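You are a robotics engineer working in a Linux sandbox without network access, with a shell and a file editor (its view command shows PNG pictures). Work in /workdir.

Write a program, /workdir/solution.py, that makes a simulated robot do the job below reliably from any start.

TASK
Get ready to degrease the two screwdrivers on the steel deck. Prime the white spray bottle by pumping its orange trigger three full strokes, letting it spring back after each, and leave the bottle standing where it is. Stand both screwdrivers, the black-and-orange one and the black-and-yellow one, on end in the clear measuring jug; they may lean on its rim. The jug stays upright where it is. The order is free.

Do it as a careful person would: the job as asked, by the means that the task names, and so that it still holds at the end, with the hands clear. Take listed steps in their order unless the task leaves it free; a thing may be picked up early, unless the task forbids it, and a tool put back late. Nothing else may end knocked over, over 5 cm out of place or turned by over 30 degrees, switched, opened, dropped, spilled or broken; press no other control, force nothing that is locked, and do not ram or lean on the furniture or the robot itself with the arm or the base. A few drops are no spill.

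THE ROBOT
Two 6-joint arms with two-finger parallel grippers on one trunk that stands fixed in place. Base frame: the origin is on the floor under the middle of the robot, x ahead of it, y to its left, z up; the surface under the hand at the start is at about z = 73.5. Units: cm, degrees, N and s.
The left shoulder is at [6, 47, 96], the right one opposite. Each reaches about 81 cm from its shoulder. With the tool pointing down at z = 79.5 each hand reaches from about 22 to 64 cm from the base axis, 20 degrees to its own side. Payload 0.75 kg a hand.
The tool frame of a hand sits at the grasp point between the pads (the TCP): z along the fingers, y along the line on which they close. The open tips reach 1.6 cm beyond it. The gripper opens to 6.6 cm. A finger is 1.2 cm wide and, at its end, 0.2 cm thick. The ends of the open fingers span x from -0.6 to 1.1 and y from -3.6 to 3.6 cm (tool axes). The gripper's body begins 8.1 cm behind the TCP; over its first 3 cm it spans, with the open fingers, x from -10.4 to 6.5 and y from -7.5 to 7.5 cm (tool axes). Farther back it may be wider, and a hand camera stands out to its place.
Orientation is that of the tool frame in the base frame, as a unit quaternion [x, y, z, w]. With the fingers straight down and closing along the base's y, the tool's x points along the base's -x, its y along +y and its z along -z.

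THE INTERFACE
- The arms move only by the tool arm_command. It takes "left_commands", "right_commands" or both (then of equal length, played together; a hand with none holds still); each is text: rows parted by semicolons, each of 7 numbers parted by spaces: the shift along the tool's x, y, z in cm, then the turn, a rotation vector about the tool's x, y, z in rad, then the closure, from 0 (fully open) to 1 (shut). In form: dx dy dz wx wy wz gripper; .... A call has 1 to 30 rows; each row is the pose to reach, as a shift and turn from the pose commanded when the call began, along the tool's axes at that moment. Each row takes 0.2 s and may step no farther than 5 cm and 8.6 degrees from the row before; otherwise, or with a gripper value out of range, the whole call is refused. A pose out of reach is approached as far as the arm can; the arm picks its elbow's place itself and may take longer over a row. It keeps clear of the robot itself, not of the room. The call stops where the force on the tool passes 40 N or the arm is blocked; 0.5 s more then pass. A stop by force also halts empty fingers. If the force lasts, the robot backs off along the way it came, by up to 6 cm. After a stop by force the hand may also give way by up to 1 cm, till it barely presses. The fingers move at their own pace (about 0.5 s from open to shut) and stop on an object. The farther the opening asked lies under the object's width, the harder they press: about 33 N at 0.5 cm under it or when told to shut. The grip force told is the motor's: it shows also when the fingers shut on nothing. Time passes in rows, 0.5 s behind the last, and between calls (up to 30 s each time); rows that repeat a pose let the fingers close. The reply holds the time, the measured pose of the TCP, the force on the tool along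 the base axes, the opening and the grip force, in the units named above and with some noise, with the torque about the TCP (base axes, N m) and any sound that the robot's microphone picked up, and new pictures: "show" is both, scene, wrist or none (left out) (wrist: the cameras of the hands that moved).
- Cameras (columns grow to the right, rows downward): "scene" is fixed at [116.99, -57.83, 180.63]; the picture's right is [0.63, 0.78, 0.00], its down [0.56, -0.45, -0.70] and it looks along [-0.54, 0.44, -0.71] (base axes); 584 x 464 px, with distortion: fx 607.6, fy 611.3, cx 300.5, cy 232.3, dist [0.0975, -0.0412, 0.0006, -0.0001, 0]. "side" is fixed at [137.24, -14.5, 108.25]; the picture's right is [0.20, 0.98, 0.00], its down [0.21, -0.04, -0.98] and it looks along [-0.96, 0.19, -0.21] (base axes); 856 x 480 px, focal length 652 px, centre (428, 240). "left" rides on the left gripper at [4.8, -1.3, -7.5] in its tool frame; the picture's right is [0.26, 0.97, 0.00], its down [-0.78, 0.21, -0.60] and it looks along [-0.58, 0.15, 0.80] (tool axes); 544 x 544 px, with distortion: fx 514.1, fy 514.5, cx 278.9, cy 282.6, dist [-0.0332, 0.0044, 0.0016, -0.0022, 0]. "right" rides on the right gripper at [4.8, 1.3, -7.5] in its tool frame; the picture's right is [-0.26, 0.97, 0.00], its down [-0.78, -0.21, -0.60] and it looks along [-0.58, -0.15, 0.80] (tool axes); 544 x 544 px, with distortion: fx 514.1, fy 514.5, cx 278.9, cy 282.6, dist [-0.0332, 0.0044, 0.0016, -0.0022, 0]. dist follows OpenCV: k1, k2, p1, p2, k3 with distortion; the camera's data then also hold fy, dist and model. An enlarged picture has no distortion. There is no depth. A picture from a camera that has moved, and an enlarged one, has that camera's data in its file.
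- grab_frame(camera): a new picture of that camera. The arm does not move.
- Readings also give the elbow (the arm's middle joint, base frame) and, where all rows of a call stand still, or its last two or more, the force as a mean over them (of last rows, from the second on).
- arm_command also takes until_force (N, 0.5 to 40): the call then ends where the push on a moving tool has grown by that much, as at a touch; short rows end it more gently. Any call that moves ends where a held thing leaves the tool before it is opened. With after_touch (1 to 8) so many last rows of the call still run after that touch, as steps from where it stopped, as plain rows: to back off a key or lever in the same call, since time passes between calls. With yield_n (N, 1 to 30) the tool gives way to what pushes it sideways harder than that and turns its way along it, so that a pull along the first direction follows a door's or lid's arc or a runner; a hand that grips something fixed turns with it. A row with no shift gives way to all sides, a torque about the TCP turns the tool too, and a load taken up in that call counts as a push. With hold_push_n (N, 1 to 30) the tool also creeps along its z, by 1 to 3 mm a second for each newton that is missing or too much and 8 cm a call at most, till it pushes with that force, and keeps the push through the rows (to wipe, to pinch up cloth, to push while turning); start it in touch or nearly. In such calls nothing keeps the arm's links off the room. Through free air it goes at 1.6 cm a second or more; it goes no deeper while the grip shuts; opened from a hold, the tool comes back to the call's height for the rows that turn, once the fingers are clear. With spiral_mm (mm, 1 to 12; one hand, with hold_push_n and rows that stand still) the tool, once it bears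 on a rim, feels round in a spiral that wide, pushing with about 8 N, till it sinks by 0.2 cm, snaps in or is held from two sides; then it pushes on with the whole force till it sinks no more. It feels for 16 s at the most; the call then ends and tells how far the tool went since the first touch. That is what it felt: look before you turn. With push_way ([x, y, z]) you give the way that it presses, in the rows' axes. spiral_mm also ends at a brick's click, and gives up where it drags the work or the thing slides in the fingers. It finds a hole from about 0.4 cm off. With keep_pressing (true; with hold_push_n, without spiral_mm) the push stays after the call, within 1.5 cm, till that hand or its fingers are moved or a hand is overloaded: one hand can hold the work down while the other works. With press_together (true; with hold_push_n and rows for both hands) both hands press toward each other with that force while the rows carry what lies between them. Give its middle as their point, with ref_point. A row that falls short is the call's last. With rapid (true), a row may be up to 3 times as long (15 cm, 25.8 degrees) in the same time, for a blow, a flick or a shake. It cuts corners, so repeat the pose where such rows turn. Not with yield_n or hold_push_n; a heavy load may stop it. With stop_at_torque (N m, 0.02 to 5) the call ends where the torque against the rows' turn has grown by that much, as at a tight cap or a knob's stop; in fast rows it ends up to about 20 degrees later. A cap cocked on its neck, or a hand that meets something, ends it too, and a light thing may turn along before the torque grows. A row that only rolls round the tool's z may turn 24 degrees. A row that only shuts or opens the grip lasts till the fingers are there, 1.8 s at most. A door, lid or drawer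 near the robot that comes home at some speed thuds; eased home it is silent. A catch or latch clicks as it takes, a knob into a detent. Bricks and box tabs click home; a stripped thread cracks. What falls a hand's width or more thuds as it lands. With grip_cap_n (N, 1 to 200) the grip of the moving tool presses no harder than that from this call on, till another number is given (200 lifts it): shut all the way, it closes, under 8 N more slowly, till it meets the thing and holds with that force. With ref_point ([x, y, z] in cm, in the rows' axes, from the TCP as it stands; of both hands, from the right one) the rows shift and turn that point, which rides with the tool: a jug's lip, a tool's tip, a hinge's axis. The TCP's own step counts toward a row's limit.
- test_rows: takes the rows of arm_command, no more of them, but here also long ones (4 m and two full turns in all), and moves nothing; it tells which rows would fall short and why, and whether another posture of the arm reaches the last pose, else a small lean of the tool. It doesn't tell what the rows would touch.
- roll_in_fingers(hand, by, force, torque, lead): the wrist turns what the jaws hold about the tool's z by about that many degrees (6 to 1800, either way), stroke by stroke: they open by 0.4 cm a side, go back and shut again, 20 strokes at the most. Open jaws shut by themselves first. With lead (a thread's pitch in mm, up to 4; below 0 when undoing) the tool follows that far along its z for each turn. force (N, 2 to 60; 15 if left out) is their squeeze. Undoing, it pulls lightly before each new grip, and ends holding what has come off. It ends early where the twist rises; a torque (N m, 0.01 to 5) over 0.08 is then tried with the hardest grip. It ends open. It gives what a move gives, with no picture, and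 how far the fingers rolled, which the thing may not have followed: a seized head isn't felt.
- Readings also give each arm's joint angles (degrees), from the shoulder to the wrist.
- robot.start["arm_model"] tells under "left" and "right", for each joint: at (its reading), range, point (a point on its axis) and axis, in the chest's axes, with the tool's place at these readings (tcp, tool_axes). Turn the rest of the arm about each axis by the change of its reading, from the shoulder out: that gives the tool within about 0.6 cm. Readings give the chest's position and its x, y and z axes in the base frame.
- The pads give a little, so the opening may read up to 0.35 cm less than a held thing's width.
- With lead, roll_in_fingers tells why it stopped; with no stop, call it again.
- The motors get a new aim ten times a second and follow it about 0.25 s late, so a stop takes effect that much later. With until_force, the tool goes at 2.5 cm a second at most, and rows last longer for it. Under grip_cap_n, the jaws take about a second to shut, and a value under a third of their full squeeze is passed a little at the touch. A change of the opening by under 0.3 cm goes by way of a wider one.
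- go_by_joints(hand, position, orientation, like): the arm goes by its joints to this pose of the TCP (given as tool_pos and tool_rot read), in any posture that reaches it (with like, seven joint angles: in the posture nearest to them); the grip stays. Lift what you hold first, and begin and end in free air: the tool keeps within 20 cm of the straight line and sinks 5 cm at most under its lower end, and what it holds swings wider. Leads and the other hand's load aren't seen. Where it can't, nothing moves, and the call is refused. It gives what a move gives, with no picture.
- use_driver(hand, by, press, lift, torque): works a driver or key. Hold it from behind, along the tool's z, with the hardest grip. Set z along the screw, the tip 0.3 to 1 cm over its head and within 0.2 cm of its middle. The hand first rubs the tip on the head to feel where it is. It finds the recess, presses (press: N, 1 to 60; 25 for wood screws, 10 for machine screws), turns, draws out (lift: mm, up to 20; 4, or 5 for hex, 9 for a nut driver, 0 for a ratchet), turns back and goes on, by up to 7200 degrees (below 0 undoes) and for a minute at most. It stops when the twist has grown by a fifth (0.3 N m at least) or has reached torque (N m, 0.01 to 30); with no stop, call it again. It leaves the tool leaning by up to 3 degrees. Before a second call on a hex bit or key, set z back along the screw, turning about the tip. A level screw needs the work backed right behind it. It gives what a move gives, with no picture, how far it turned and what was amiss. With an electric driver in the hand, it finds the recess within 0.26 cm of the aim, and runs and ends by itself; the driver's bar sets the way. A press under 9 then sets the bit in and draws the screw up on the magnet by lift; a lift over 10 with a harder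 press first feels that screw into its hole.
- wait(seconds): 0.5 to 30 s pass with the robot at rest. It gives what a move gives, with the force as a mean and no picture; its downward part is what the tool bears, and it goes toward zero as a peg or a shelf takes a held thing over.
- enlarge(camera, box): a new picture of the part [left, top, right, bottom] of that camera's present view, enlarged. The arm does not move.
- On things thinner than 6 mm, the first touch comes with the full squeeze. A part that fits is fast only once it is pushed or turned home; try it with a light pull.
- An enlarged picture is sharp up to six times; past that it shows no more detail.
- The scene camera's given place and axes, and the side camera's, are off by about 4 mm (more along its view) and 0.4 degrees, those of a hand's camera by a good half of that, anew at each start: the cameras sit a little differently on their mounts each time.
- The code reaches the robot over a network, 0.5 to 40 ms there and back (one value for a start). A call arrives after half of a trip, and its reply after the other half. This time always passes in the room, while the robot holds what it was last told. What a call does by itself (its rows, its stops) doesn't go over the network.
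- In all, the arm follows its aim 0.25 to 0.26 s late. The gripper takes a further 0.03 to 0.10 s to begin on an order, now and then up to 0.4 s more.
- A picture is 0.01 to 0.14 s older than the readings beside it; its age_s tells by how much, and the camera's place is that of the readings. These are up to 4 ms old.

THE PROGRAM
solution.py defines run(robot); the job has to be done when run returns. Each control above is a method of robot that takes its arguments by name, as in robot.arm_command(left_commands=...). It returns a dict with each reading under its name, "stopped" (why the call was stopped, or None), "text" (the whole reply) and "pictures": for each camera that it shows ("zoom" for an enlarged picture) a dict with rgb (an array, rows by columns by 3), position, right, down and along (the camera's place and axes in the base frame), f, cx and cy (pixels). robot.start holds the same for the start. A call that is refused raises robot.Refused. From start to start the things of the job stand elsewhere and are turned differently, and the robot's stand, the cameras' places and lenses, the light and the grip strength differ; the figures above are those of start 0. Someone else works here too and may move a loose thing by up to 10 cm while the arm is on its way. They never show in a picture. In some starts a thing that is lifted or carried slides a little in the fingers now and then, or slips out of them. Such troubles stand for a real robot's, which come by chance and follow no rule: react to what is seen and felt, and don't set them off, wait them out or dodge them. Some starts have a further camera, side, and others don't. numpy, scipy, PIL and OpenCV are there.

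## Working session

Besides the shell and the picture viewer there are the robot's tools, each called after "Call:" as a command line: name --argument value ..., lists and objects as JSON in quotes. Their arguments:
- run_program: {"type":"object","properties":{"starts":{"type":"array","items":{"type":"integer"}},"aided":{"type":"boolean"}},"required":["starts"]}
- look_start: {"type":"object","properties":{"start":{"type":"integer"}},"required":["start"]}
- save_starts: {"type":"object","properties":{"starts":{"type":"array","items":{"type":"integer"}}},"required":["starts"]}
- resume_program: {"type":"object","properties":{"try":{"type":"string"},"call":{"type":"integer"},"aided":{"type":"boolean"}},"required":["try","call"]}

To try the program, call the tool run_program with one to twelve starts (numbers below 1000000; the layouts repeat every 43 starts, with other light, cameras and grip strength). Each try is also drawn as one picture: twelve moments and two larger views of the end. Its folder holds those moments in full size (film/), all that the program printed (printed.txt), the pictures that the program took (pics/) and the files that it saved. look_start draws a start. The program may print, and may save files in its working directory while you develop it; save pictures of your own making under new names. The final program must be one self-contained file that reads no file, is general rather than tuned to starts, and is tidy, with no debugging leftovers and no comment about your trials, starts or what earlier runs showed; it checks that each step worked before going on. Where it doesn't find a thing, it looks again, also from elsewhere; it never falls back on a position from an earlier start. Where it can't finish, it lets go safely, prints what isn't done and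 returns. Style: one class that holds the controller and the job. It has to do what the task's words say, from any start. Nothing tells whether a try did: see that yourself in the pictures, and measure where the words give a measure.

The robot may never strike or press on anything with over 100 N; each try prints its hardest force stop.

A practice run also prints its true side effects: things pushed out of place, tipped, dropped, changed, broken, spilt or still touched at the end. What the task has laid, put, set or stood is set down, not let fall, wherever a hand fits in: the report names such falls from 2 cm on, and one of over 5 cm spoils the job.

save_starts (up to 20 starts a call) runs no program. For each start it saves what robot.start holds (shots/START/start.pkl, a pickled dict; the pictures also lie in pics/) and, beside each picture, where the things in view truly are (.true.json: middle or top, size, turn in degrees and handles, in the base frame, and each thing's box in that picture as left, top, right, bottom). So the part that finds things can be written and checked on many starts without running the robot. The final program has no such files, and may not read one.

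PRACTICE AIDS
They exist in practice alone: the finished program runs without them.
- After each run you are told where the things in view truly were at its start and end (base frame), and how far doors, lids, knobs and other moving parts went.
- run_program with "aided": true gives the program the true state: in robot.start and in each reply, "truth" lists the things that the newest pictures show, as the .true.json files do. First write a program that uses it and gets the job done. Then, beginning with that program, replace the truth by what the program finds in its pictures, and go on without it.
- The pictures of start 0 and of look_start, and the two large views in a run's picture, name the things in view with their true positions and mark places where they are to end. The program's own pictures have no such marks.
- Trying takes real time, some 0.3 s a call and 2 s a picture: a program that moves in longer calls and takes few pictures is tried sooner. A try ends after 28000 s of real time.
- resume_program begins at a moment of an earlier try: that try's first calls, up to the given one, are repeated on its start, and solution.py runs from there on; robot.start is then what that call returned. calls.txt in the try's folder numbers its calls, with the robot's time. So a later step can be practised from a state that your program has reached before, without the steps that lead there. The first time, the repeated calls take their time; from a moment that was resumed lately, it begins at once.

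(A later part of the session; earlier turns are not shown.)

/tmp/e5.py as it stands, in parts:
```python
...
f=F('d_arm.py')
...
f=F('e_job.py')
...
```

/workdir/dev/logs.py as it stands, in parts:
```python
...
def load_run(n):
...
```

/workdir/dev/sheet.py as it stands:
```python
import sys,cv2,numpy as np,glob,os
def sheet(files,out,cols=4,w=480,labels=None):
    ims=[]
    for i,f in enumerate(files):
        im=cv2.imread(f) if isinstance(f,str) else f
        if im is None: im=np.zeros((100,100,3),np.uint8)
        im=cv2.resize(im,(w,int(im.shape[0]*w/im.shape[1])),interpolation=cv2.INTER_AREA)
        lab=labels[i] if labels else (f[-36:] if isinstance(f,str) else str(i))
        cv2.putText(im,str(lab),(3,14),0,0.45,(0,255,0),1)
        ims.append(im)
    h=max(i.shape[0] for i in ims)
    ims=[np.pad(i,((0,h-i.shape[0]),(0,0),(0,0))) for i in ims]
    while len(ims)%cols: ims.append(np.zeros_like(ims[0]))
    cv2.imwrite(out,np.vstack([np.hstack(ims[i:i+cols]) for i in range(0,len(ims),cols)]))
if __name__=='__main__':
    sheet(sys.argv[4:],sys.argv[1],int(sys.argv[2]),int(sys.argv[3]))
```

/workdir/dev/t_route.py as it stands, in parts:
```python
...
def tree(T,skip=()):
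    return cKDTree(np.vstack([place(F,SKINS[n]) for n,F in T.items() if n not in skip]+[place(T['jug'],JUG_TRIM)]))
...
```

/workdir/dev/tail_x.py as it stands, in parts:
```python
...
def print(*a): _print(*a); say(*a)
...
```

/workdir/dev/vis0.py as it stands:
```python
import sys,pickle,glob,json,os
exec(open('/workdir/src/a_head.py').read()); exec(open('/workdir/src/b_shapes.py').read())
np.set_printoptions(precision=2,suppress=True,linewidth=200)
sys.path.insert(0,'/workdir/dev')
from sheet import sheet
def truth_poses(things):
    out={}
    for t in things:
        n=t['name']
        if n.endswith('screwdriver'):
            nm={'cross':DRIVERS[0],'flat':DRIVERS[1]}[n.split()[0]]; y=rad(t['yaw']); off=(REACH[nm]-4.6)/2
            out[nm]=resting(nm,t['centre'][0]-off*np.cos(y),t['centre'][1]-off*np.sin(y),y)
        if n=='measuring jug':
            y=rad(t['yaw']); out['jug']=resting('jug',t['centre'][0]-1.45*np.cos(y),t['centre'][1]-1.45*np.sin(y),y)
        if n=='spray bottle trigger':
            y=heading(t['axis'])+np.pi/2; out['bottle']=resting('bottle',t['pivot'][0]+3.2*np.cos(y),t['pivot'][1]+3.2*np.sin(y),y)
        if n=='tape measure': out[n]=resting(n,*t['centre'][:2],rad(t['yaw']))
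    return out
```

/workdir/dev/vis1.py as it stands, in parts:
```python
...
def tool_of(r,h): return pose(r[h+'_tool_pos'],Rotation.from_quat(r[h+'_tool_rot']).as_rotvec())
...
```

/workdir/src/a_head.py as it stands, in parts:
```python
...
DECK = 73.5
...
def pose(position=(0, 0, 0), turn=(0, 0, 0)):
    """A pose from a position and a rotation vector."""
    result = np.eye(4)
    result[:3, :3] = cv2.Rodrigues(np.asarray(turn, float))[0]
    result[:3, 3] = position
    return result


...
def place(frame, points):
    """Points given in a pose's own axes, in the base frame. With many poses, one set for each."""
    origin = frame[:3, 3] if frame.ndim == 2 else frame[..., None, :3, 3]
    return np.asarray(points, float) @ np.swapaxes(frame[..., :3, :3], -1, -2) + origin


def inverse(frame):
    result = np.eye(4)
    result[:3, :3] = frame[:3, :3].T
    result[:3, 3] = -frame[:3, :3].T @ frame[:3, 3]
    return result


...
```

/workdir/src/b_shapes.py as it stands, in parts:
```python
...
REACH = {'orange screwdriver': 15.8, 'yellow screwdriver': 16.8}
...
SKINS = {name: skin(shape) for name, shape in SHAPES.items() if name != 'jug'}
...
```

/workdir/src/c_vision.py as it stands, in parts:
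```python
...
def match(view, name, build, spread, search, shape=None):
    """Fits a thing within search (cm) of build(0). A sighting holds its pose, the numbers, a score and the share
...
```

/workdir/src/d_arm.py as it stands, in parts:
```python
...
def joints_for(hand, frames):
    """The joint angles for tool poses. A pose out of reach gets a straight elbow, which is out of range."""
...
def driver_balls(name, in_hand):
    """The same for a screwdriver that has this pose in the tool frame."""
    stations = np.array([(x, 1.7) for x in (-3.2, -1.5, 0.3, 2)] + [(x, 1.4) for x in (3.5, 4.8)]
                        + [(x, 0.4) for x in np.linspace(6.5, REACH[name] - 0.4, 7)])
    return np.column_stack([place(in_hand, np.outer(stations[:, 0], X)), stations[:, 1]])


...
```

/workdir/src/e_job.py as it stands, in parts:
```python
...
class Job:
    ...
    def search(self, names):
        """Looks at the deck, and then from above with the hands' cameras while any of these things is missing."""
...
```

```bash
cd /workdir && cat > dev/t_gripstat.py <<'E'
import re,glob,sys
rows=[]
for d in sorted(glob.glob('/workdir/runs/01[2-9]_*')+glob.glob('/workdir/runs/0[2-9]*')):
    try: L=open(d+'/trace.txt').read().split('\n')
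    except Exception: continue
    for i,l in enumerate(L):
        m=re.match(r'#(\d+) pick (\w+) (\w+) (.*)',l)
        if not m: continue
        seg=[]
        for k in L[i+1:]:
            if k.startswith('STEP'): break
            seg.append(k)
        tr=[k for k in seg if 'track' in k and 'screw' in k]
        if not tr or 'score 0.0' in tr[0]: continue
        j=seg.index(tr[0]); moves=[k for k in seg[j:] if re.match(r'#\d+ t\d+ ',k)]
        ops=[(float(re.search(r' o ([\d.]+)',k).group(1)),float(re.search(r' o [\d.]+ ([-\d.]+)',k).group(1)),k) for k in moves]
        desc=[o for o in ops[:4] if o[1]<10 and o[0]>4]; held=[o for o in ops if o[1]>15]
        loads=[k for k in seg if k.startswith('    load')]
        miss=re.search(r'miss \[(.*?)\]',desc[-1][2]).group(1).split() if desc else ['?']*3
        Fz=[re.search(r'F \[(.*?)\]',o[2]).group(1).split(',')[2] for o in desc]
        z=re.search(r'\[(.*?)\]',tr[0]).group(1).split()[2]
        print(d[-11:],m.group(1),m.group(2)[:3],m.group(3)[0],m.group(4)[7:],'| sc',tr[0].split('score ')[1][:4],'z',z,'n',len(desc),'mz',miss[2],'Fz',','.join(f.strip() for f in Fz),'| o',' '.join('%.2f'%o[0] for o in held[:3]),'|',loads[0][9:].split(' change')[0] if loads else '')
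E
python dev/t_gripstat.py
```

```text
/012_start1 71 ora r way -1 tilt 15 roll 0 g -2.0 o 6.6 | sc 0.88 z 75.18 n 1 mz -0.1 Fz 5.0 | o 3.12 3.10 3.10 | [-1.64  0.04  1.11]
/012_start1 133 yel r way -1 tilt 15 roll 0 g -2.0 o 6.6 | sc 0.87 z 75.32 n 1 mz 0.07 Fz 4.3 | o 3.26 3.26 3.26 | [-1.49  0.02  1.2 ]
012_start10 59 ora r way -1 tilt 15 roll 0 g -2.0 o 6.6 | sc 0.85 z 75.46 n 2 mz 0.08 Fz 5.8,3.4 | o 3.20 3.20 3.20 | [-1.18  0.01  1.2 ]
012_start10 111 yel l way -1 tilt 15 roll 9 g -2.2 o 6.6 | sc 0.86 z 75.16 n 2 mz 0.09 Fz 5.2,4.5 | o 3.25 3.25 3.25 | [-1.42 -0.03  1.91]
012_start11 60 ora r way -1 tilt 15 roll 0 g -2.0 o 6.6 | sc 0.86 z 74.81 n 2 mz -0.1 Fz 5.1,4.3 | o 3.14 3.14 3.14 | [-2.04  0.02  0.95]
012_start11 115 yel r way -1 tilt 0 roll -10 g -1.8 o 6.6 | sc 0.88 z 74.95 n 1 mz 0.08 Fz 4.7 | o 3.09 3.07 3.07 | [-2.04  0.05  1.2 ]
012_start13 64 ora r way -1 tilt 15 roll 0 g -2.0 o 6.6 | sc 0.83 z 75.07 n 1 mz 0.26 Fz 5.3 | o 3.28 3.28 3.28 | [-1.43 -0.    1.36]
012_start13 122 yel r way -1 tilt 0 roll 0 g -1.8 o 6.6 | sc 0.89 z 75.21 n 1 mz 0.13 Fz 4.9 | o 3.21 3.21 3.21 | [-1.86  0.18  0.62]
012_start14 57 ora r way -1 tilt 15 roll -9 g -2.2 o 6.6 | sc 0.82 z 74.54 n 1 mz 0.07 Fz 4.9 | o 2.40 2.40 2.40 | [-2.32  0.    1.71]
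012_start14 130 yel l way -1 tilt 15 roll 0 g -2.0 o 6.6 | sc 0.90 z 75.25 n 1 mz 0.05 Fz 6.0 | o 3.31 3.24 3.24 | [-1.63  0.08  1.27]
012_start15 68 ora r way -1 tilt 15 roll -9 g -2.2 o 6.6 | sc 0.81 z 75.14 n 2 mz -0.04 Fz 4.8,4.2 | o 3.10 3.10 3.10 | [-1.68  0.14  1.74]
012_start15 121 yel r way -1 tilt 15 roll -9 g -2.2 o 6.6 | sc 0.85 z 75.05 n 1 mz 0.04 Fz 6.2 | o 3.12 3.12 3.12 | [-1.65  0.1   1.84]
/012_start3 61 ora r way -1 tilt -15 roll 9 g -1.5 o 6.6 | sc 0.87 z 74.78 n 3 mz -0.06 Fz 4.6,5.4,3.5 | o 3.31 3.21 3.21 | [-1.49  0.04  0.59]
/012_start3 118 yel r way -1 tilt 15 roll -9 g -2.2 o 6.6 | sc 0.88 z 74.92 n 1 mz 0.04 Fz 6.1 | o 3.10 3.10 | [-1.59  0.07  1.85]
/012_start3 206 yel r way -1 tilt 15 roll 0 g -2.0 o 6.6 | sc 0.89 z 75.27 n 1 mz -0.07 Fz 6.0 | o 3.29 3.29 | [-1.82  0.05  1.25]
/012_start3 296 yel r way -1 tilt 15 roll 0 g -2.0 o 6.6 | sc 0.90 z 75.23 n 1 mz 0.12 Fz 5.9 | o 3.27 3.22 3.22 | [-1.53  0.    1.28]
/012_start4 79 ora r way -1 tilt -15 roll -9 g -1.5 o 6.6 | sc 0.77 z 75.21 n 1 mz 0.06 Fz 3.9 | o 3.30 3.30 3.30 | [-2.06  0.04  0.56]
/012_start4 132 yel r way 1 tilt 0 roll 0 g -1.8 o 6.6 | sc 0.83 z 75.09 n 1 mz 0.02 Fz 4.7 | o 3.25 3.25 3.25 | [1.77 0.08 0.5 ]
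/012_start5 76 ora r way 1 tilt 0 roll -10 g -1.8 o 6.6 | sc 0.81 z 75.42 n 1 mz 0.01 Fz 5.0 | o 3.32 3.32 3.26 | [1.79 0.04 1.31]
/012_start5 132 yel l way -1 tilt 15 roll 0 g -2.0 o 6.6 | sc 0.89 z 75.34 n 1 mz -0.01 Fz 5.2 | o 3.26 3.10 3.10 | [-1.53 -0.05  1.23]
/012_start7 59 ora r way -1 tilt 15 roll 0 g -2.0 o 6.6 | sc 0.87 z 75.3 n 2 mz 0.23 Fz 5.6,4.8 | o 3.24 3.24 3.24 | [-1.57  0.06  1.35]
/012_start7 113 yel r way -1 tilt 15 roll 0 g -2.0 o 6.6 | sc 0.87 z 75.38 n 1 mz -0.02 Fz 6.7 | o 3.20 3.18 3.18 | [-1.53  0.03  1.24]
/012_start8 60 ora r way -1 tilt 15 roll 0 g -2.0 o 6.6 | sc 0.21 z 74.36 n 0 mz ? Fz  | o  | 
/012_start8 78 ora r way -1 tilt 27 roll 0 g -2.2 o 6.6 | sc 0.76 z 74.92 n 1 mz 0.03 Fz 7.8 | o 3.27 3.21 3.21 | [-1.53  0.04  1.6 ]
/012_start8 132 yel r way -1 tilt 0 roll 0 g -1.8 o 6.6 | sc 0.83 z 75. n 1 mz -0.07 Fz 3.4 | o 3.18 3.12 3.12 | [-1.64 -0.02  0.44]
/012_start9 68 ora r way -1 tilt 27 roll -8 g -2.6 o 6.6 | sc 0.77 z 74.86 n 1 mz 0.31 Fz 6.5 | o 3.12 2.46 2.46 | [-1.31  0.    2.7 ]
/012_start9 173 yel l  way -1 tilt -15 roll 9 g -0.3 o 6.6 | sc 0.83 z 75.15 n 1 mz 0.11 Fz 5.4 | o 3.34 3.31 3.28 | [-1.04  0.05  1.11]
/012_start9 250 yel l way -1 tilt 15 roll 0 g -2.0 o 6.6 | sc 0.84 z 74.9 n 3 mz -0.03 Fz 6.5,3.7,-1.3 | o 3.28 3.22 3.22 | [-1.84 -0.11  1.16]
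014_start12 62 ora r way -1 tilt 15 roll 0 g -2.0 o 6.6 | sc 0.84 z 75.18 n 2 mz -0.05 Fz 5.1,3.7 | o 3.21 3.21 3.21 | [-1.42  0.01  1.04]
014_start12 136 yel r way -1 tilt 15 roll 0 g -2.0 o 6.6 | sc 0.88 z 75.08 n 1 mz -0.02 Fz 5.6 | o 3.23 3.20 3.20 | [-1.85 -0.09  1.1 ]
014_start17 111 yel r way -1 tilt 0 roll 0 g -1.8 o 6.6 | sc 0.90 z 74.91 n 1 mz 0.02 Fz 5.4 | o 3.12 3.12 3.12 | [-2.04  0.02  0.55]
014_start17 174 ora r way -1 tilt -15 roll 9 g -1.5 o 6.6 | sc 0.84 z 74.55 n 1 mz -0.03 Fz 6.5 | o 3.09 3.09 3.09 | [-1.63 -0.06  0.49]
014_start18 72 ora r way -1 tilt 15 roll 0 g -2.0 o 6.6 | sc 0.87 z 74.91 n 2 mz 0.01 Fz 4.1,4.2 | o 3.14 3.13 3.13 | [-1.85 -0.    1.07]
014_start18 125 yel r way -1 tilt 0 roll -10 g -1.8 o 6.6 | sc 0.88 z 74.93 n 1 mz -0.09 Fz 5.2 | o 3.14 3.14 3.14 | [-1.78 -0.07  1.1 ]
014_start19 98 yel l way -1 tilt 27 roll 0 g -2.2 o 6.6 | sc 0.89 z 75.03 n 1 mz -0.09 Fz 6.3 | o 3.10 3.10 3.10 | [-1.63  0.04  2.01]
014_start20 73 ora r way -1 tilt 15 roll 9 g -2.1 o 5.4 | sc 0.83 z 74.74 n 2 mz 0.11 Fz 5.5,-0.9 | o 3.30 3.30 3.30 | [-1.65  0.12  1.78]
014_start20 128 yel r way -1 tilt 15 roll 0 g -2.0 o 6.6 | sc 0.83 z 75.33 n 1 mz 0.14 Fz 6.1 | o 3.22 3.11 3.11 | [-1.58  0.07  1.39]
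014_start21 79 ora r way -1 tilt 15 roll 0 g -2.0 o 6.6 | sc 0.87 z 74.92 n 1 mz 0.25 Fz 3.8 | o 3.19 3.19 3.19 | [-1.88 -0.09  1.27]
014_start21 135 yel r way -1 tilt 15 roll 0 g -2.0 o 6.6 | sc 0.88 z 75.47 n 1 mz 0.1 Fz 7.1 | o 3.25 3.24 3.24 | [-1.32 -0.03  1.35]
014_start22 63 ora r way -1 tilt 15 roll 0 g -2.0 o 6.6 | sc 0.87 z 74.75 n 1 mz 0.03 Fz 5.1 | o 3.18 3.18 3.18 | [-1.95  0.22  1.05]
014_start22 119 yel r way -1 tilt 0 roll 10 g -1.8 o 6.6 | sc 0.87 z 74.98 n 1 mz 0.07 Fz 5.6 | o 3.27 3.27 3.27 | [-1.74  0.15  1.54]
014_start23 60 ora r way -1 tilt 15 roll -9 g -2.2 o 6.6 | sc 0.83 z 75.16 n 1 mz 0.11 Fz 6.7 | o 3.11 3.10 3.10 | [-1.39  0.    1.8 ]
014_start23 113 yel r way -1 tilt 0 roll 0 g -1.8 o 6.6 | sc 0.87 z 75.01 n 1 mz -0.05 Fz 6.2 | o 3.17 3.17 3.17 | [-1.87  0.09  0.48]
014_start24 66 ora r way -1 tilt 0 roll 10 g -1.8 o 6.6 | sc 0.70 z 74.54 n 2 mz 0.08 Fz 3.7,5.0 | o 3.08 3.07 3.04 | [-2.05  0.11  0.73]
014_start24 162 yel l way -1 tilt -15 roll 0 g -0.4 o 6.6 | sc 0.88 z 74.96 n 1 mz -0.15 Fz 5.3 | o 3.15 3.09 3.09 | [-0.67  0.06  0.3 ]
014_start24 265 yel l way -1 tilt 40 roll 7 g -3.0 o 6.6 | sc 0.79 z 74.41 n 1 mz 0.05 Fz 4.9 | o 2.41 2.41 2.41 | [-1.23  0.    2.83]
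014_start24 348 yel l way -1 tilt 40 roll 0 g -2.5 o 6.6 | sc 0.82 z 74.46 n 1 mz 0.11 Fz 4.5 | o 0.02 | 
014_start24 382 yel l way -1 tilt 40 roll 0 g -2.5 o 6.6 | sc 0.84 z 74.41 n 1 mz 0.04 Fz 4.8 | o 3.16 3.11 | [-1.09  0.05  2.78]
014_start24 491 yel l way -1 tilt 40 roll 0 g -2.5 o 6.6 | sc 0.79 z 74.43 n 1 mz -0.02 Fz 4.5 | o 3.09 3.09 3.09 | [-1.51 -0.07  2.77]
014_start25 59 ora r way -1 tilt 15 roll -9 g -2.2 o 6.6 | sc -0.0 z 75.32 n 0 mz ? Fz  | o  | 
014_start25 77 ora r way -1 tilt 15 roll -9 g -2.1 o 5.4 | sc 0.83 z 75.25 n 1 mz 0.01 Fz 5.9 | o 3.10 3.10 3.10 | [-1.42  0.06  1.63]
014_start25 134 yel r way -1 tilt 0 roll 0 g -1.8 o 6.6 | sc 0.89 z 74.98 n 1 mz 0.13 Fz 5.0 | o 3.21 3.14 3.14 | [-1.91  0.1   0.53]
/014_start3 57 ora r way -1 tilt -15 roll 9 g -1.5 o 6.6 | sc 0.86 z 74.8 n 1 mz 0.29 Fz 5.4 | o 3.28 3.28 3.26 | [-1.92  0.06  0.91]
/014_start3 110 yel r way -1 tilt 15 roll -9 g -2.2 o 6.6 | sc 0.88 z 74.94 n 1 mz 0.08 Fz 5.1 | o 3.13 3.13 3.13 | [-1.48  0.1   1.84]
/014_start9 67 ora r way -1 tilt 27 roll -8 g -2.6 o 6.6 | sc 0.77 z 74.89 n 1 mz 0.32 Fz 5.0 | o 0.00 | 
/014_start9 89 ora r way -1 tilt 27 roll -8 g -2.6 o 6.6 | sc 0.76 z 74.98 n 1 mz -0.19 Fz 7.8 | o 0.00 | 
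/014_start9 111 ora r way -1 tilt 15 roll -9 g -2.2 o 6.6 | sc 0.84 z 74.82 n 1 mz -0.02 Fz 6.4 | o 3.12 3.12 3.12 | [-1.89  0.03  1.66]
/014_start9 181 yel l way -1 tilt -15 roll 0 g -1.6 o 6.6 | sc 0.87 z 75.04 n 2 mz 0.05 Fz 5.3,4.2 | o 3.21 0.00 | [-2.06  0.12  0.13]
/014_start9 209 yel l way -1 tilt -15 roll 0 g -1.6 o 6.6 | sc 0.83 z 74.87 n 2 mz -0.03 Fz 5.1,2.3 | o 3.15 0.00 | [-1.88 -0.01 -0.1 ]
/014_start9 245 yel l way -1 tilt -15 roll 0 g -0.4 o 6.6 | sc 0.86 z 75.1 n 2 mz 0.17 Fz 5.9,4.9 | o 3.21 3.11 3.11 | [-0.72  0.08  0.55]
/015_start0 52 ora r way 1 tilt 0 roll 0 g -1.8 o 6.6 | sc 0.86 z 74.88 n 1 mz 0.07 Fz 4.4 | o 3.19 3.19 3.19 | [ 1.86 -0.07  0.48]
/015_start0 109 yel r way -1 tilt 15 roll 0 g -2.0 o 6.6 | sc 0.87 z 75.02 n 2 mz -0.16 Fz 5.8,4.4 | o 3.20 3.20 3.20 | [-1.77 -0.04  1.03]
015_start16 64 ora r way -1 tilt 15 roll 0 g -2.0 o 6.6 | sc 0.85 z 74.76 n 1 mz 0.29 Fz 5.2 | o 0.00 | 
015_start16 86 ora r way -1 tilt 15 roll 0 g -2.0 o 6.6 | sc 0.83 z 74.79 n 1 mz -0.15 Fz 5.8 | o 3.19 3.19 3.19 | [-1.78  0.05  0.86]
015_start16 141 yel r way -1 tilt 15 roll 0 g -2.0 o 6.6 | sc -0.0 z 75.2 n 0 mz ? Fz  | o  | 
015_start16 157 yel r way -1 tilt 15 roll 0 g -2.0 o 6.6 | sc 0.89 z 75.2 n 1 mz 0.08 Fz 6.3 | o 3.31 3.31 3.31 | [-1.69  0.01  1.26]
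015_start17 87 ora r way -1 tilt -15 roll 17 g -2.5 o 4.6 | sc 0.84 z 74.85 n 1 mz 0.13 Fz 5.0 | o 3.00 2.99 2.99 | [-2.66  0.01  0.54]
015_start17 143 yel r way -1 tilt 0 roll 0 g -1.8 o 6.6 | sc 0.87 z 74.9 n 1 mz 0.07 Fz 5.2 | o 3.16 3.16 3.16 | [-2.18  0.04  0.61]
015_start19 60 ora r way 1 tilt -15 roll 0 g -1.6 o 6.6 | sc 0.71 z 74.73 n 1 mz -0.02 Fz 6.3 | o 3.22 0.01 | [ 1.54 -0.05  0.2 ]
015_start19 90 ora r  way -1 tilt -29 roll 0 g -1.5 o 5.4 | sc 0.83 z 74.44 n 1 mz -0.26 Fz 8.3 | o 3.07 3.07 3.07 | [-1.14  0.15 -0.65]
015_start19 134 ora r way -1 tilt 15 roll 0 g -2.0 o 6.6 | sc 0.86 z 75.08 n 1 mz -0.03 Fz 5.3 | o 3.23 3.14 3.14 | [-1.72  0.07  1.02]
015_start19 194 yel l way -1 tilt 27 roll 0 g -2.2 o 6.6 | sc 0.89 z 75.04 n 1 mz -0.08 Fz 6.3 | o 3.27 3.27 3.27 | [-1.47  0.01  1.61]
/015_start2 81 ora r way -1 tilt 15 roll 0 g -2.0 o 6.6 | sc -0.0 z 74.65 n 0 mz ? Fz  | o  | 
/015_start2 98 ora r way -1 tilt 15 roll 0 g -2.0 o 6.6 | sc 0.87 z 74.94 n 1 mz 0.13 Fz 5.4 | o 3.24 3.12 3.12 | [-1.79  0.06  1.25]
/015_start2 171 yel r way -1 tilt 0 roll 10 g -1.8 o 6.6 | sc 0.89 z 75.05 n 2 mz -0.14 Fz 5.3,-8.0 | o 0.02 | 
/015_start2 192 yel r way -1 tilt 0 roll 0 g -1.8 o 6.6 | sc 0.88 z 75.03 n 2 mz -0.03 Fz 6.3,3.0 | o 3.24 3.24 3.24 | [-1.83  0.08  0.51]
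015_start24 74 ora r way -1 tilt -15 roll 0 g -1.6 o 6.6 | sc 0.87 z 75.06 n 1 mz 0.33 Fz 4.7 | o 3.17 3.11 3.11 | [-2.18  0.1   0.14]
015_start26 58 ora r way -1 tilt 27 roll 0 g -2.2 o 6.6 | sc 0.77 z 75.42 n 1 mz 0.3 Fz 5.5 | o 3.11 3.11 3.11 | [-0.96 -0.04  2.07]
015_start26 115 yel r way -1 tilt 15 roll 0 g -2.0 o 6.6 | sc 0.86 z 74.28 n 1 mz 0.05 Fz 5.1 | o 3.11 3.11 3.11 | [-2.    0.19  1.14]
015_start27 59 ora r way -1 tilt 0 roll 0 g -1.8 o 6.6 | sc 0.88 z 74.89 n 2 mz -0.14 Fz 4.2,4.3 | o 3.09 2.99 2.94 | [-1.77  0.    0.15]
015_start27 115 yel r way -1 tilt 0 roll 0 g -1.8 o 6.6 | sc 0.89 z 75.01 n 1 mz 0.07 Fz 4.1 | o 3.18 3.18 3.18 | [-1.99 -0.05  0.54]
015_start28 58 ora r way -1 tilt 0 roll -10 g -1.8 o 6.6 | sc 0.86 z 74.81 n 1 mz 0.24 Fz 4.5 | o 0.02 | 
015_start28 80 ora r way -1 tilt 0 roll -10 g -1.8 o 6.6 | sc 0.82 z 75.14 n 2 mz 0.02 Fz 5.8,-7.7 | o 3.33 3.33 3.29 | [-1.83 -0.02  1.11]
015_start28 135 yel r way -1 tilt 15 roll 0 g -2.0 o 6.6 | sc 0.83 z 74.96 n 3 mz -0.04 Fz 5.0,3.7,1.9 | o 3.27 3.17 3.17 | [-1.64 -0.03  1.12]
015_start29 61 ora r way -1 tilt 0 roll 10 g -1.8 o 6.6 | sc 0.80 z 74.81 n 1 mz -0.02 Fz 5.3 | o 3.32 3.32 3.32 | [-1.9  -0.02  0.66]
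015_start29 117 yel r way -1 tilt 15 roll 0 g -2.0 o 6.6 | sc 0.87 z 74.98 n 1 mz 0.09 Fz 6.7 | o 3.19 3.19 3.19 | [-1.71  0.05  1.3 ]
015_start30 132 ora r way -1 tilt -15 roll 0 g -1.6 o 6.6 | sc 0.86 z 74.89 n 1 mz 0.23 Fz 5.9 | o 3.22 3.22 3.22 | [-2.06  0.21  0.12]
015_start30 187 yel r way -1 tilt 40 roll -7 g -2.7 o 6.6 | sc 0.83 z 75.12 n 1 mz 0. Fz 5.9 | o 3.12 2.41 2.41 | [-0.47  0.03  2.89]
/015_start9 67 ora r way -1 tilt 15 roll 0 g -2.0 o 6.6 | sc 0.85 z 74.69 n 2 mz -0.02 Fz 5.7,4.5 | o 3.18 3.18 3.18 | [-2.05 -0.01  1.02]
/015_start9 138 yel l way -1 tilt -15 roll 0 g -1.6 o 6.6 | sc 0.86 z 74.99 n 1 mz -0.19 Fz 6.0 | o 3.18 3.18 3.18 | [-1.81  0.16 -0.1 ]
016_start17 59 ora r way -1 tilt -15 roll 9 g -1.6 o 6.6 | sc 0.86 z 74.56 n 1 mz 0.27 Fz 4.8 | o 3.30 | 
016_start17 115 yel r way -1 tilt 0 roll 0 g -1.8 o 6.6 | sc 0.32 z 74.62 n 0 mz ? Fz  | o  | 
016_start17 131 yel r way -1 tilt 0 roll -10 g -1.8 o 6.6 | sc 0.83 z 74.79 n 1 mz 0.07 Fz 5.2 | o 3.11 3.11 3.11 | [-1.84 -0.03  0.89]
/016_start2 63 ora r way -1 tilt 15 roll 0 g -2.0 o 6.6 | sc 0.87 z 74.87 n 2 mz 0.19 Fz 4.9,5.1 | o 3.19 3.19 3.19 | [-1.61  0.06  1.91]
/016_start2 120 yel r way -1 tilt 0 roll 10 g -1.8 o 6.6 | sc 0.89 z 75.07 n 1 mz 0.21 Fz 6.1 | o 3.35 3.12 3.12 | [-1.95  0.06  1.07]
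016_start24 77 ora r way -1 tilt 0 roll 0 g -1.8 o 6.6 | sc 0.88 z 74.87 n 1 mz 0.18 Fz 4.1 | o 3.00 2.94 2.94 | [-2.22  0.09  0.47]
016_start24 135 yel l way -1 tilt -15 roll 0 g -0.4 o 6.6 | sc 0.88 z 74.98 n 1 mz -0.07 Fz 5.2 | o 3.17 3.10 3.10 | [-0.74  0.08  0.38]
016_start30 68 ora r way -1 tilt -15 roll 0 g -1.6 o 6.6 | sc 0.86 z 74.85 n 2 mz 0.05 Fz 5.0,3.8 | o 3.17 3.16 3.16 | [-1.64  0.2  -0.11]
016_start30 152 yel r way -1 tilt 15 roll 0 g -2.0 o 6.6 | sc 0.89 z 75.31 n 1 mz 0.05 Fz 5.1 | o 3.27 3.27 3.27 | [-1.7   0.06  1.36]
016_start31 57 ora r way -1 tilt 0 roll 0 g -1.8 o 6.6 | sc 0.88 z 74.97 n 1 mz -0.04 Fz 4.4 | o 3.11 3.11 3.11 | [-1.27  0.06  0.21]
016_start31 129 yel r way -1 tilt 15 roll 9 g -2.1 o 6.6 | sc 0.88 z 75.54 n 1 mz 0.06 Fz 4.2 | o 3.30 3.09 3.09 | [-1.37  0.    1.57]
016_start32 64 ora r way -1 tilt 0 roll 0 g -1.8 o 6.6 | sc 0.84 z 74.84 n 1 mz 0.02 Fz 4.8 | o 3.16 3.16 3.16 | [-2.15  0.08  0.16]
016_start32 115 yel r way -1 tilt 15 roll 0 g -2.0 o 6.6 | sc 0.89 z 74.85 n 1 mz 0.1 Fz 5.6 | o 3.20 3.20 3.20 | [-1.84  0.1   1.28]
016_start44 65 ora r way -1 tilt 15 roll 0 g -2.0 o 6.6 | sc 0.88 z 75.06 n 1 mz 0.25 Fz 5.8 | o 3.28 3.28 3.28 | [-1.57  0.02  1.35]
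016_start44 115 yel r way -1 tilt 15 roll 0 g -2.0 o 6.6 | sc 0.86 z 75.27 n 2 mz -0.04 Fz 4.0,-1.7 | o 3.24 3.24 3.24 | [-1.5   0.02  1.23]
016_start48 60 ora r way 1 tilt 0 roll 0 g -1.8 o 6.6 | sc 0.85 z 75. n 1 mz 0.3 Fz 4.2 | o 3.29 3.11 3.11 | [ 2.07 -0.1   0.81]
016_start48 116 yel l way -1 tilt 15 roll 0 g -2.0 o 6.6 | sc 0.89 z 75.37 n 1 mz -0.02 Fz 5.5 | o 3.23 3.18 3.18 | [-1.85 -0.04  1.19]
016_start52 61 ora r way -1 tilt 15 roll 0 g -2.0 o 6.6 | sc 0.86 z 74.74 n 1 mz 0.25 Fz 5.8 | o 3.26 3.25 3.25 | [-1.92  0.01  1.3 ]
016_start52 119 yel l way -1 tilt -15 roll 0 g -1.6 o 6.6 | sc 0.87 z 75.07 n 1 mz 0.06 Fz 5.3 | o 3.22 3.22 3.22 | [-2.02  0.07  0.1 ]
016_start60 67 ora r way -1 tilt -15 roll 17 g -1.5 o 5.4 | sc 0.84 z 74.69 n 1 mz 0.25 Fz 6.0 | o 3.23 3.24 3.24 | [-1.69 -0.05  1.03]
016_start60 141 yel r  way -1 tilt -15 roll 0 g 1.2 o 5.4 | sc 0.75 z 75.4 n 1 mz -0.02 Fz 6.3 | o 2.88 2.88 2.88 | [0.85 0.15 0.94]
016_start60 180 yel r way -1 tilt 15 roll 0 g -2.0 o 6.6 | sc 0.73 z 74.76 n 1 mz 0.09 Fz 6.6 | o 2.87 2.87 2.87 | [-1.72 -0.03  1.19]
016_start67 61 ora r way -1 tilt 0 roll 0 g -1.8 o 6.6 | sc 0.86 z 74.83 n 3 mz -0.01 Fz 5.4,4.5,3.3 | o 3.15 3.15 3.15 | [-1.92  0.17  0.19]
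016_start67 118 yel l way -1 tilt -15 roll 0 g -0.4 o 6.6 | sc 0.87 z 75.01 n 1 mz -0.01 Fz 5.5 | o 3.24 3.24 3.24 | [-0.58  0.    0.4 ]
016_start73 61 ora r way -1 tilt -15 roll -9 g -1.6 o 6.6 | sc 0.84 z 74.92 n 1 mz 0.2 Fz 6.4 | o 3.11 3.10 3.10 | [-2.02  0.11  0.32]
016_start73 118 yel r way -1 tilt 27 roll 0 g -2.2 o 6.6 | sc 0.86 z 75.25 n 1 mz 0.02 Fz 6.3 | o 3.24 3.08 3.08 | [-1.5   0.15  1.69]
017_start46 60 ora r way -1 tilt -15 roll 9 g -1.6 o 6.6 | sc 0.85 z 74.79 n 2 mz -0.18 Fz 4.6,4.8 | o 0.02 | 
017_start46 83 ora r way -1 tilt -15 roll 9 g -1.6 o 6.6 | sc 0.87 z 74.7 n 1 mz 0.02 Fz 4.8 | o 0.01 | 
017_start46 105 ora r  way -1 tilt -15 roll 0 g 1.2 o 5.4 | sc 0.90 z 75.01 n 1 mz 0.04 Fz 6.0 | o 3.27 3.23 3.23 | [0.89 0.02 0.91]
017_start46 149 ora r way -1 tilt 15 roll 0 g -2.0 o 6.6 | sc 0.87 z 75.29 n 1 mz -0.06 Fz 5.6 | o 3.22 3.09 3.09 | [-1.54 -0.14  0.98]
017_start46 235 yel l way -1 tilt -15 roll -17 g -1.5 o 5.4 | sc 0.83 z 75.13 n 1 mz -0.18 Fz 4.9 | o 3.30 3.30 3.30 | [-1.56  0.03  0.71]
017_start47 68 ora r way -1 tilt 15 roll 0 g -2.0 o 6.6 | sc 0.85 z 74.94 n 1 mz 0.08 Fz 5.4 | o 3.24 3.24 3.24 | [-1.6   0.01  1.16]
017_start47 122 yel r way 1 tilt 0 roll 0 g -1.8 o 6.6 | sc 0.84 z 75.04 n 1 mz 0.05 Fz 5.3 | o 3.21 3.14 3.14 | [ 1.95 -0.07  0.53]
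017_start50 62 ora r way -1 tilt 15 roll 0 g -2.0 o 6.6 | sc 0.86 z 75.29 n 2 mz 0.08 Fz 5.6,4.9 | o 3.25 3.25 3.25 | [-1.57  0.07  1.19]
017_start50 119 yel r way -1 tilt 15 roll 0 g -2.0 o 6.6 | sc -0.0 z 75.52 n 0 mz ? Fz  | o  | 
017_start50 135 yel r way -1 tilt 15 roll 0 g -2.0 o 6.6 | sc 0.88 z 75.41 n 1 mz 0.13 Fz 5.9 | o 3.24 3.24 3.24 | [-1.41  0.04  1.37]
017_start51 60 ora r way -1 tilt 15 roll 0 g -2.0 o 6.6 | sc 0.86 z 74.92 n 1 mz 0.27 Fz 4.1 | o 3.21 3.21 3.21 | [-1.54  0.05  1.33]
017_start51 117 yel r way -1 tilt 0 roll 0 g -1.8 o 6.6 | sc 0.85 z 75.06 n 1 mz -0.15 Fz 4.0 | o 3.15 3.18 3.16 | [-1.75 -0.05  0.33]
017_start53 62 ora r way -1 tilt 15 roll 0 g -2.0 o 6.6 | sc 0.83 z 75.45 n 1 mz 0.26 Fz 4.6 | o 3.15 3.15 3.15 | [-1.43 -0.02  1.41]
017_start53 118 yel r way -1 tilt -15 roll 0 g -1.6 o 6.6 | sc 0.88 z 74.85 n 1 mz -0.07 Fz 5.5 | o 3.19 3.19 3.19 | [-1.49  0.11  0.12]
017_start54 71 ora r way -1 tilt 15 roll 0 g -2.0 o 6.6 | sc 0.87 z 74.75 n 3 mz -0.03 Fz 4.6,4.3,2.1 | o 3.22 3.18 3.18 | [-1.8   0.02  1.07]
017_start54 126 yel r way -1 tilt 0 roll -10 g -1.8 o 6.6 | sc 0.86 z 74.92 n 2 mz -0. Fz 5.0,4.9 | o 3.11 3.11 3.11 | [-1.91  0.03  0.82]
017_start55 63 ora r way -1 tilt 15 roll 0 g -2.0 o 6.6 | sc 0.86 z 75.19 n 1 mz 0.15 Fz 4.7 | o 3.26 3.13 3.13 | [-1.28  0.05  1.16]
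017_start55 154 yel r way -1 tilt 27 roll 8 g -2.4 o 6.6 | sc 0.88 z 75.02 n 1 mz -0.09 Fz 4.2 | o 3.31 3.12 3.12 | [-1.64  0.15  1.92]
017_start57 72 ora r way -1 tilt 0 roll 0 g -1.8 o 6.6 | sc 0.82 z 74.97 n 1 mz 0.18 Fz 6.1 | o 3.07 3.07 3.07 | [-2.22 -0.05  0.48]
017_start57 130 yel l way -1 tilt 27 roll 0 g -2.2 o 6.6 | sc 0.87 z 75.24 n 1 mz 0.07 Fz 6.0 | o 3.24 3.24 3.24 | [-1.61 -0.16  1.9 ]
017_start58 69 ora r way -1 tilt 0 roll 0 g -1.8 o 6.6 | sc 0.85 z 74.92 n 1 mz 0.24 Fz 5.4 | o 3.22 3.22 3.22 | [-1.83  0.1   0.68]
017_start58 123 yel r way -1 tilt 15 roll 0 g -2.0 o 6.6 | sc 0.87 z 75.2 n 1 mz 0.03 Fz 5.8 | o 3.28 3.28 3.24 | [-1.55 -0.01  1.31]
017_start61 69 ora r way -1 tilt 15 roll -9 g -2.1 o 6.6 | sc 0.88 z 74.89 n 2 mz 0.09 Fz 5.0,3.2 | o 0.01 | 
017_start61 92 ora r way -1 tilt 15 roll -9 g -2.1 o 6.6 | sc -0.0 z 75.39 n 0 mz ? Fz  | o  | 
017_start61 110 ora r way -1 tilt 15 roll 0 g -2.0 o 6.6 | sc 0.87 z 74.9 n 1 mz 0.2 Fz 4.8 | o 0.00 | 
017_start61 132 ora r way -1 tilt 15 roll -9 g -2.1 o 6.6 | sc 0.87 z 75.01 n 1 mz 0.26 Fz 4.8 | o 3.28 3.28 3.28 | [-1.78  0.01  1.38]
017_start61 183 yel r way -1 tilt 0 roll -10 g -1.8 o 6.6 | sc 0.86 z 74.9 n 1 mz -0.05 Fz 5.8 | o 3.11 3.11 3.11 | [-1.89 -0.05  0.76]
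017_start62 62 ora r way 1 tilt -15 roll 0 g -1.6 o 6.6 | sc 0.77 z 74.76 n 1 mz 0.1 Fz 6.0 | o 0.00 | 
017_start62 85 ora r way -1 tilt -15 roll 0 g -1.6 o 6.6 | sc 0.77 z 73.96 n 4 mz 0.57 Fz 9.4,11.4,13.0,12.9 | o 2.84 2.65 2.65 | [-2.15  0.    0.61]
017_start62 148 yel r way -1 tilt 0 roll 0 g -1.8 o 6.6 | sc 0.88 z 74.86 n 1 mz -0.08 Fz 5.3 | o 3.17 3.11 3.11 | [-1.48 -0.05  0.34]
017_start66 82 ora r way -1 tilt 0 roll 0 g -1.8 o 5.4 | sc 0.77 z 74.11 n 4 mz 0.39 Fz 13.9,21.3,25.2,26.7 | o 2.62 2.44 2.33 | [-1.15 -0.11  0.29]
017_start66 222 yel r way -1 tilt 0 roll 0 g -1.8 o 6.6 | sc 0.87 z 74.95 n 1 mz -0.17 Fz 6.8 | o 3.12 3.12 3.12 | [-1.8   0.08  0.31]
```

```bash
cd /workdir && cat > dev/t_path.py <<'E'
exec(open('/workdir/dev/logs.py').read())
C,G=load_run(sys.argv[1]); hand=sys.argv[2]; n=int(sys.argv[3])
aim=tool_of(C[0],hand)
def rows(k): return np.array([[float(x) for x in row.split()] for row in C[k]['args'][hand+'_commands'].split(';')])
for k in range(1,n):
    if C[k]['control']=='arm_command' and hand+'_commands' in C[k]['args']:
        r=rows(k)[-1]; aim=aim@pose(r[:3],r[3:6])
        if C[k]['own']['stopped']: aim=tool_of(C[k],hand)
prev=C[n-1]; T=tool_of(prev,hand); print('aim-tool',aim[:3,3]-T[:3,3],np.degrees(joints_for(hand,aim)-joints_for(hand,T)))
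fit_=[f for k in range(n) for f in C[k]['fits'] if f[0]=='match' and f[2] and f[2]['score']>0.55][-1]
name=fit_[1]; ih=inverse(T)@fit_[2]['pose']
print('jug seen', [f[2]['pose'][:3,3] for k in range(n) for f in C[k]['fits'] if f[0]=='sight' and f[1]=='jug' and f[2] and f[2]['score']>0.55][-3:])
jug=pose([float(v) for v in sys.argv[4:6]]+[DECK]); tree=cKDTree(place(jug,SKINS['jug']))
for r in rows(n):
    t=aim@pose(r[:3],r[3:6]); b=driver_balls(name,ih); tip=place(t@ih,REACH[name]*X)
    print(t[:3,3],'J',np.degrees(joints_for(hand,t)).round(1),'tip',tip,'clear %.1f'%(tree.query(place(t,b[:,:3]))[0]-b[:,3]).min())
T=tool_of(C[n],hand); print('end',T[:3,3],np.degrees(joints_for(hand,T)).round(1),place(T@ih,REACH[name]*X))
E
python dev/t_path.py 017_start66 right 105 57.6 -10.6; grep -n "^leads" -A4 runs/017_start66/trace.txt
```

```text
aim-tool [0.47 0.4  1.23] [-0.03 -1.5  -0.44  0.74  0.06 -1.03]
jug seen [array([58.32, -9.86, 73.5 ]), array([58.38, -9.89, 73.5 ]), array([58.33, -9.85, 73.5 ])]
[ 42.92 -30.51  85.31] J [ 24.2  17.9 107.7  -0.3  51.1  15.5] tip [ 59.67 -27.78  85.06] clear 11.2
[ 43.02 -30.45  87.84] J [ 24.2  15.4 105.8  -0.3  55.5  15.4] tip [ 59.76 -27.72  87.59] clear 10.9
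[ 42.9  -30.49  91.06] J [ 24.2  12.4 103.4  -0.2  60.9  15.3] tip [ 59.65 -27.74  90.8 ] clear 11.3
[ 42.61 -30.46  94.32] J [ 24.2   9.4 100.8   0.3  66.2  16.9] tip [ 59.43 -28.22  94.08] clear 12.9
[ 43.53 -28.84  92.46] J [24.1 13.1 99.5  4.1 63.6 20.5] tip [ 60.47 -28.12  91.91] clear 11.9
[ 44.15 -27.39  92.75] J [24.  13.9 98.1  7.9 62.4 24.2] tip [ 61.09 -28.19  92.13] clear 11.8
[ 44.89 -25.79  93.17] J [23.8 14.7 96.6 12.2 61.  28.3] tip [ 61.65 -28.29  92.27] clear 11.1
[ 45.59 -24.41  93.64] J [23.7 15.5 95.3 15.9 59.8 32. ] tip [ 62.03 -28.36  92.3 ] clear 10.3
[ 46.32 -23.07  94.18] J [23.6 16.2 93.9 19.7 58.6 35.7] tip [ 62.31 -28.39  92.25] clear 9.5
[ 47.07 -21.78  94.8 ] J [23.5 17.  92.6 23.5 57.4 39.4] tip [ 62.48 -28.36  92.11] clear 8.8
[ 47.86 -20.56  95.49] J [23.4 17.7 91.2 27.3 56.1 43. ] tip [ 62.55 -28.26  91.91] clear 8.3
[ 48.78 -19.25  96.34] J [23.3 18.5 89.7 31.6 54.8 47.2] tip [ 62.52 -28.02  91.61] clear 7.8
[ 49.62 -18.17  97.16] J [23.2 19.3 88.4 35.4 53.6 50.8] tip [ 62.4  -27.68  91.31] clear 7.4
[ 50.48 -17.15  98.03] J [23.1 20.  87.  39.1 52.4 54.5] tip [ 62.2  -27.21  91.  ] clear 7.3
[ 51.36 -16.22  98.95] J [23.  20.8 85.7 42.9 51.1 58.2] tip [ 61.93 -26.6   90.69] clear 7.3
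[ 52.25 -15.37  99.92] J [22.9 21.5 84.3 46.7 49.9 61.9] tip [ 61.61 -25.85  90.4 ] clear 7.5
[ 53.16 -14.6  100.91] J [22.8 22.3 83.  50.5 48.7 65.5] tip [ 61.25 -24.95  90.17] clear 7.1
[ 54.08 -13.91 101.94] J [22.7 23.  81.6 54.3 47.5 69.2] tip [ 60.84 -23.9   90.  ] clear 6.6
[ 55.01 -13.32 102.98] J [22.6 23.8 80.3 58.1 46.3 72.9] tip [ 60.42 -22.72  89.93] clear 5.9
[ 55.94 -12.81 104.03] J [22.5 24.6 78.9 61.9 45.1 76.5] tip [ 59.99 -21.41  89.98] clear 5.0
[ 56.87 -12.39 105.1 ] J [22.4 25.3 77.6 65.7 43.9 80.2] tip [ 59.57 -19.98  90.16] clear 3.9
[ 57.8  -12.06 106.16] J [22.3 26.1 76.3 69.5 42.6 83.9] tip [ 59.16 -18.46  90.51] clear 3.1
[ 58.73 -11.81 107.22] J [22.2 26.8 74.9 73.2 41.4 87.6] tip [ 58.77 -16.86  91.02] clear 3.0
[ 59.65 -11.65 108.26] J [22.1 27.6 73.6 77.  40.2 91.2] tip [ 58.43 -15.21  91.72] clear 3.9
[ 60.57 -11.57 109.29] J [22.  28.3 72.2 80.8 39.  94.9] tip [ 58.13 -13.53  92.61] clear 5.4
[ 61.36 -11.57 110.16] J [21.9 29.  71.  84.1 37.9 98.1] tip [ 57.92 -12.06  93.56] clear 7.0
[ 61.79 -11.64 108.83] J [21.8 30.  72.6 89.2 37.2 95.9] tip [ 57.71 -11.35  92.36] clear 6.6
[ 61.73 -11.68 106.79] J [21.8 30.9 75.  93.3 37.2 90.5] tip [ 57.63 -11.42  90.32] clear 5.4
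[ 61.7  -11.72 106.05] J [21.8 31.2 75.9 94.8 37.2 88.6] tip [ 57.6  -11.47  89.58] clear 5.0
[ 61.7  -11.72 106.05] J [21.8 31.2 75.9 94.8 37.2 88.6] tip [ 57.6  -11.47  89.58] clear 5.0
end [ 61.76 -11.84 106.55] [21.7 30.9 75.4 93.9 37.3 89.2] [ 57.8  -11.67  90.05]
1611:leads {'left': array([[ 0.15,  0.92, -0.12,  0.13,  0.51,  0.12],
1612-       [-0.06,  1.15, -0.26,  0.19, -0.  ,  0.03]]), 'right': array([[ 0.14,  0.34,  0.07, -0.05, -0.05, -0.02],
1613-       [ 0.06,  0.71, -0.15, -0.01,  0.54,  0.17]])}
```

```bash
cd /workdir && grep -H "slid" runs/01[2-7]*/printed.txt | sed 's/runs\///; s/\/printed.txt//' ; echo; grep -H -c "not in the fingers" runs/01[2-7]*/printed.txt | grep -v ":0" | sed 's/runs\///; s/\/printed.txt//' | tr '\n' ' '; cat runs/017_start46/printed.txt
```

```text
012_start9:#212 slid [-0.1 -0.3  1. ] [-0. -9. -2.]
014_start24:#395 slid [ 0.   0.1 -0.7] [ 0. 26.  0.]
014_start24:#453 slid [1.2 0.  0.5] [ 0. -7. -0.]
014_start24:#455 slid [-0.6 -0.   0.7] [  0. -14.  -1.]
015_start30:#200 slid [-0.5 -0.1 -0.8] [-0. 27. -4.]
015_start30:#207 slid [ 0.4  0.  -0.6] [ 0. 18. -2.]
016_start2:#77 slid [-0.   0.1 -0.5] [ 1. 19.  3.]
017_start62:#111 slid [ 0.1 -0.4  0.6] [-0.  7. -2.]
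017_start66:#100 slid [-0.4 -0.1  0.8] [-0.  3.  1.]

014_start24:1 014_start9:4 015_start16:1 015_start19:1 015_start2:1 015_start28:1 017_start46:2 017_start61:2 017_start62:1 017_start66:1 #60 pick orange right m 29.4 way -1 tilt -15 roll 9 g -1.6 o 6.6
#74 STOP stopped in row 8 (right hand): the held thing left the tool; the commanded pose is now the measured one
Trouble: the right arm was stopped: stopped in row 8 (right hand): the held thing left the tool; the commanded pose is now the measured one.
  (at #74 in stand)
Trouble: the orange screwdriver is not in the fingers.
  (at #74 in check_grip)
#83 pick orange right m 27.9 way -1 tilt -15 roll 9 g -1.6 o 6.6
Trouble: the orange screwdriver is not in the fingers.
  (at #96 in stand)
#105 pick orange right m -16.8 way -1 tilt -15 roll 0 g 1.2 o 5.4
#149 pick orange right m 34.8 way -1 tilt 15 roll 0 g -2.0 o 6.6
#206 pick yellow right m 33.2 way -1 tilt 15 roll -9 g -2.1 o 6.6
Trouble: the yellow screwdriver was lost from sight.
  (at #215 in stand)
#222 pick yellow right m 33.2 way -1 tilt 15 roll -9 g -2.1 o 6.6
Trouble: the yellow screwdriver is not where it was.
  (at #229 in stand)
#235 pick yellow left m 23.1 way -1 tilt -15 roll -17 g -1.5 o 5.4
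Done.
```

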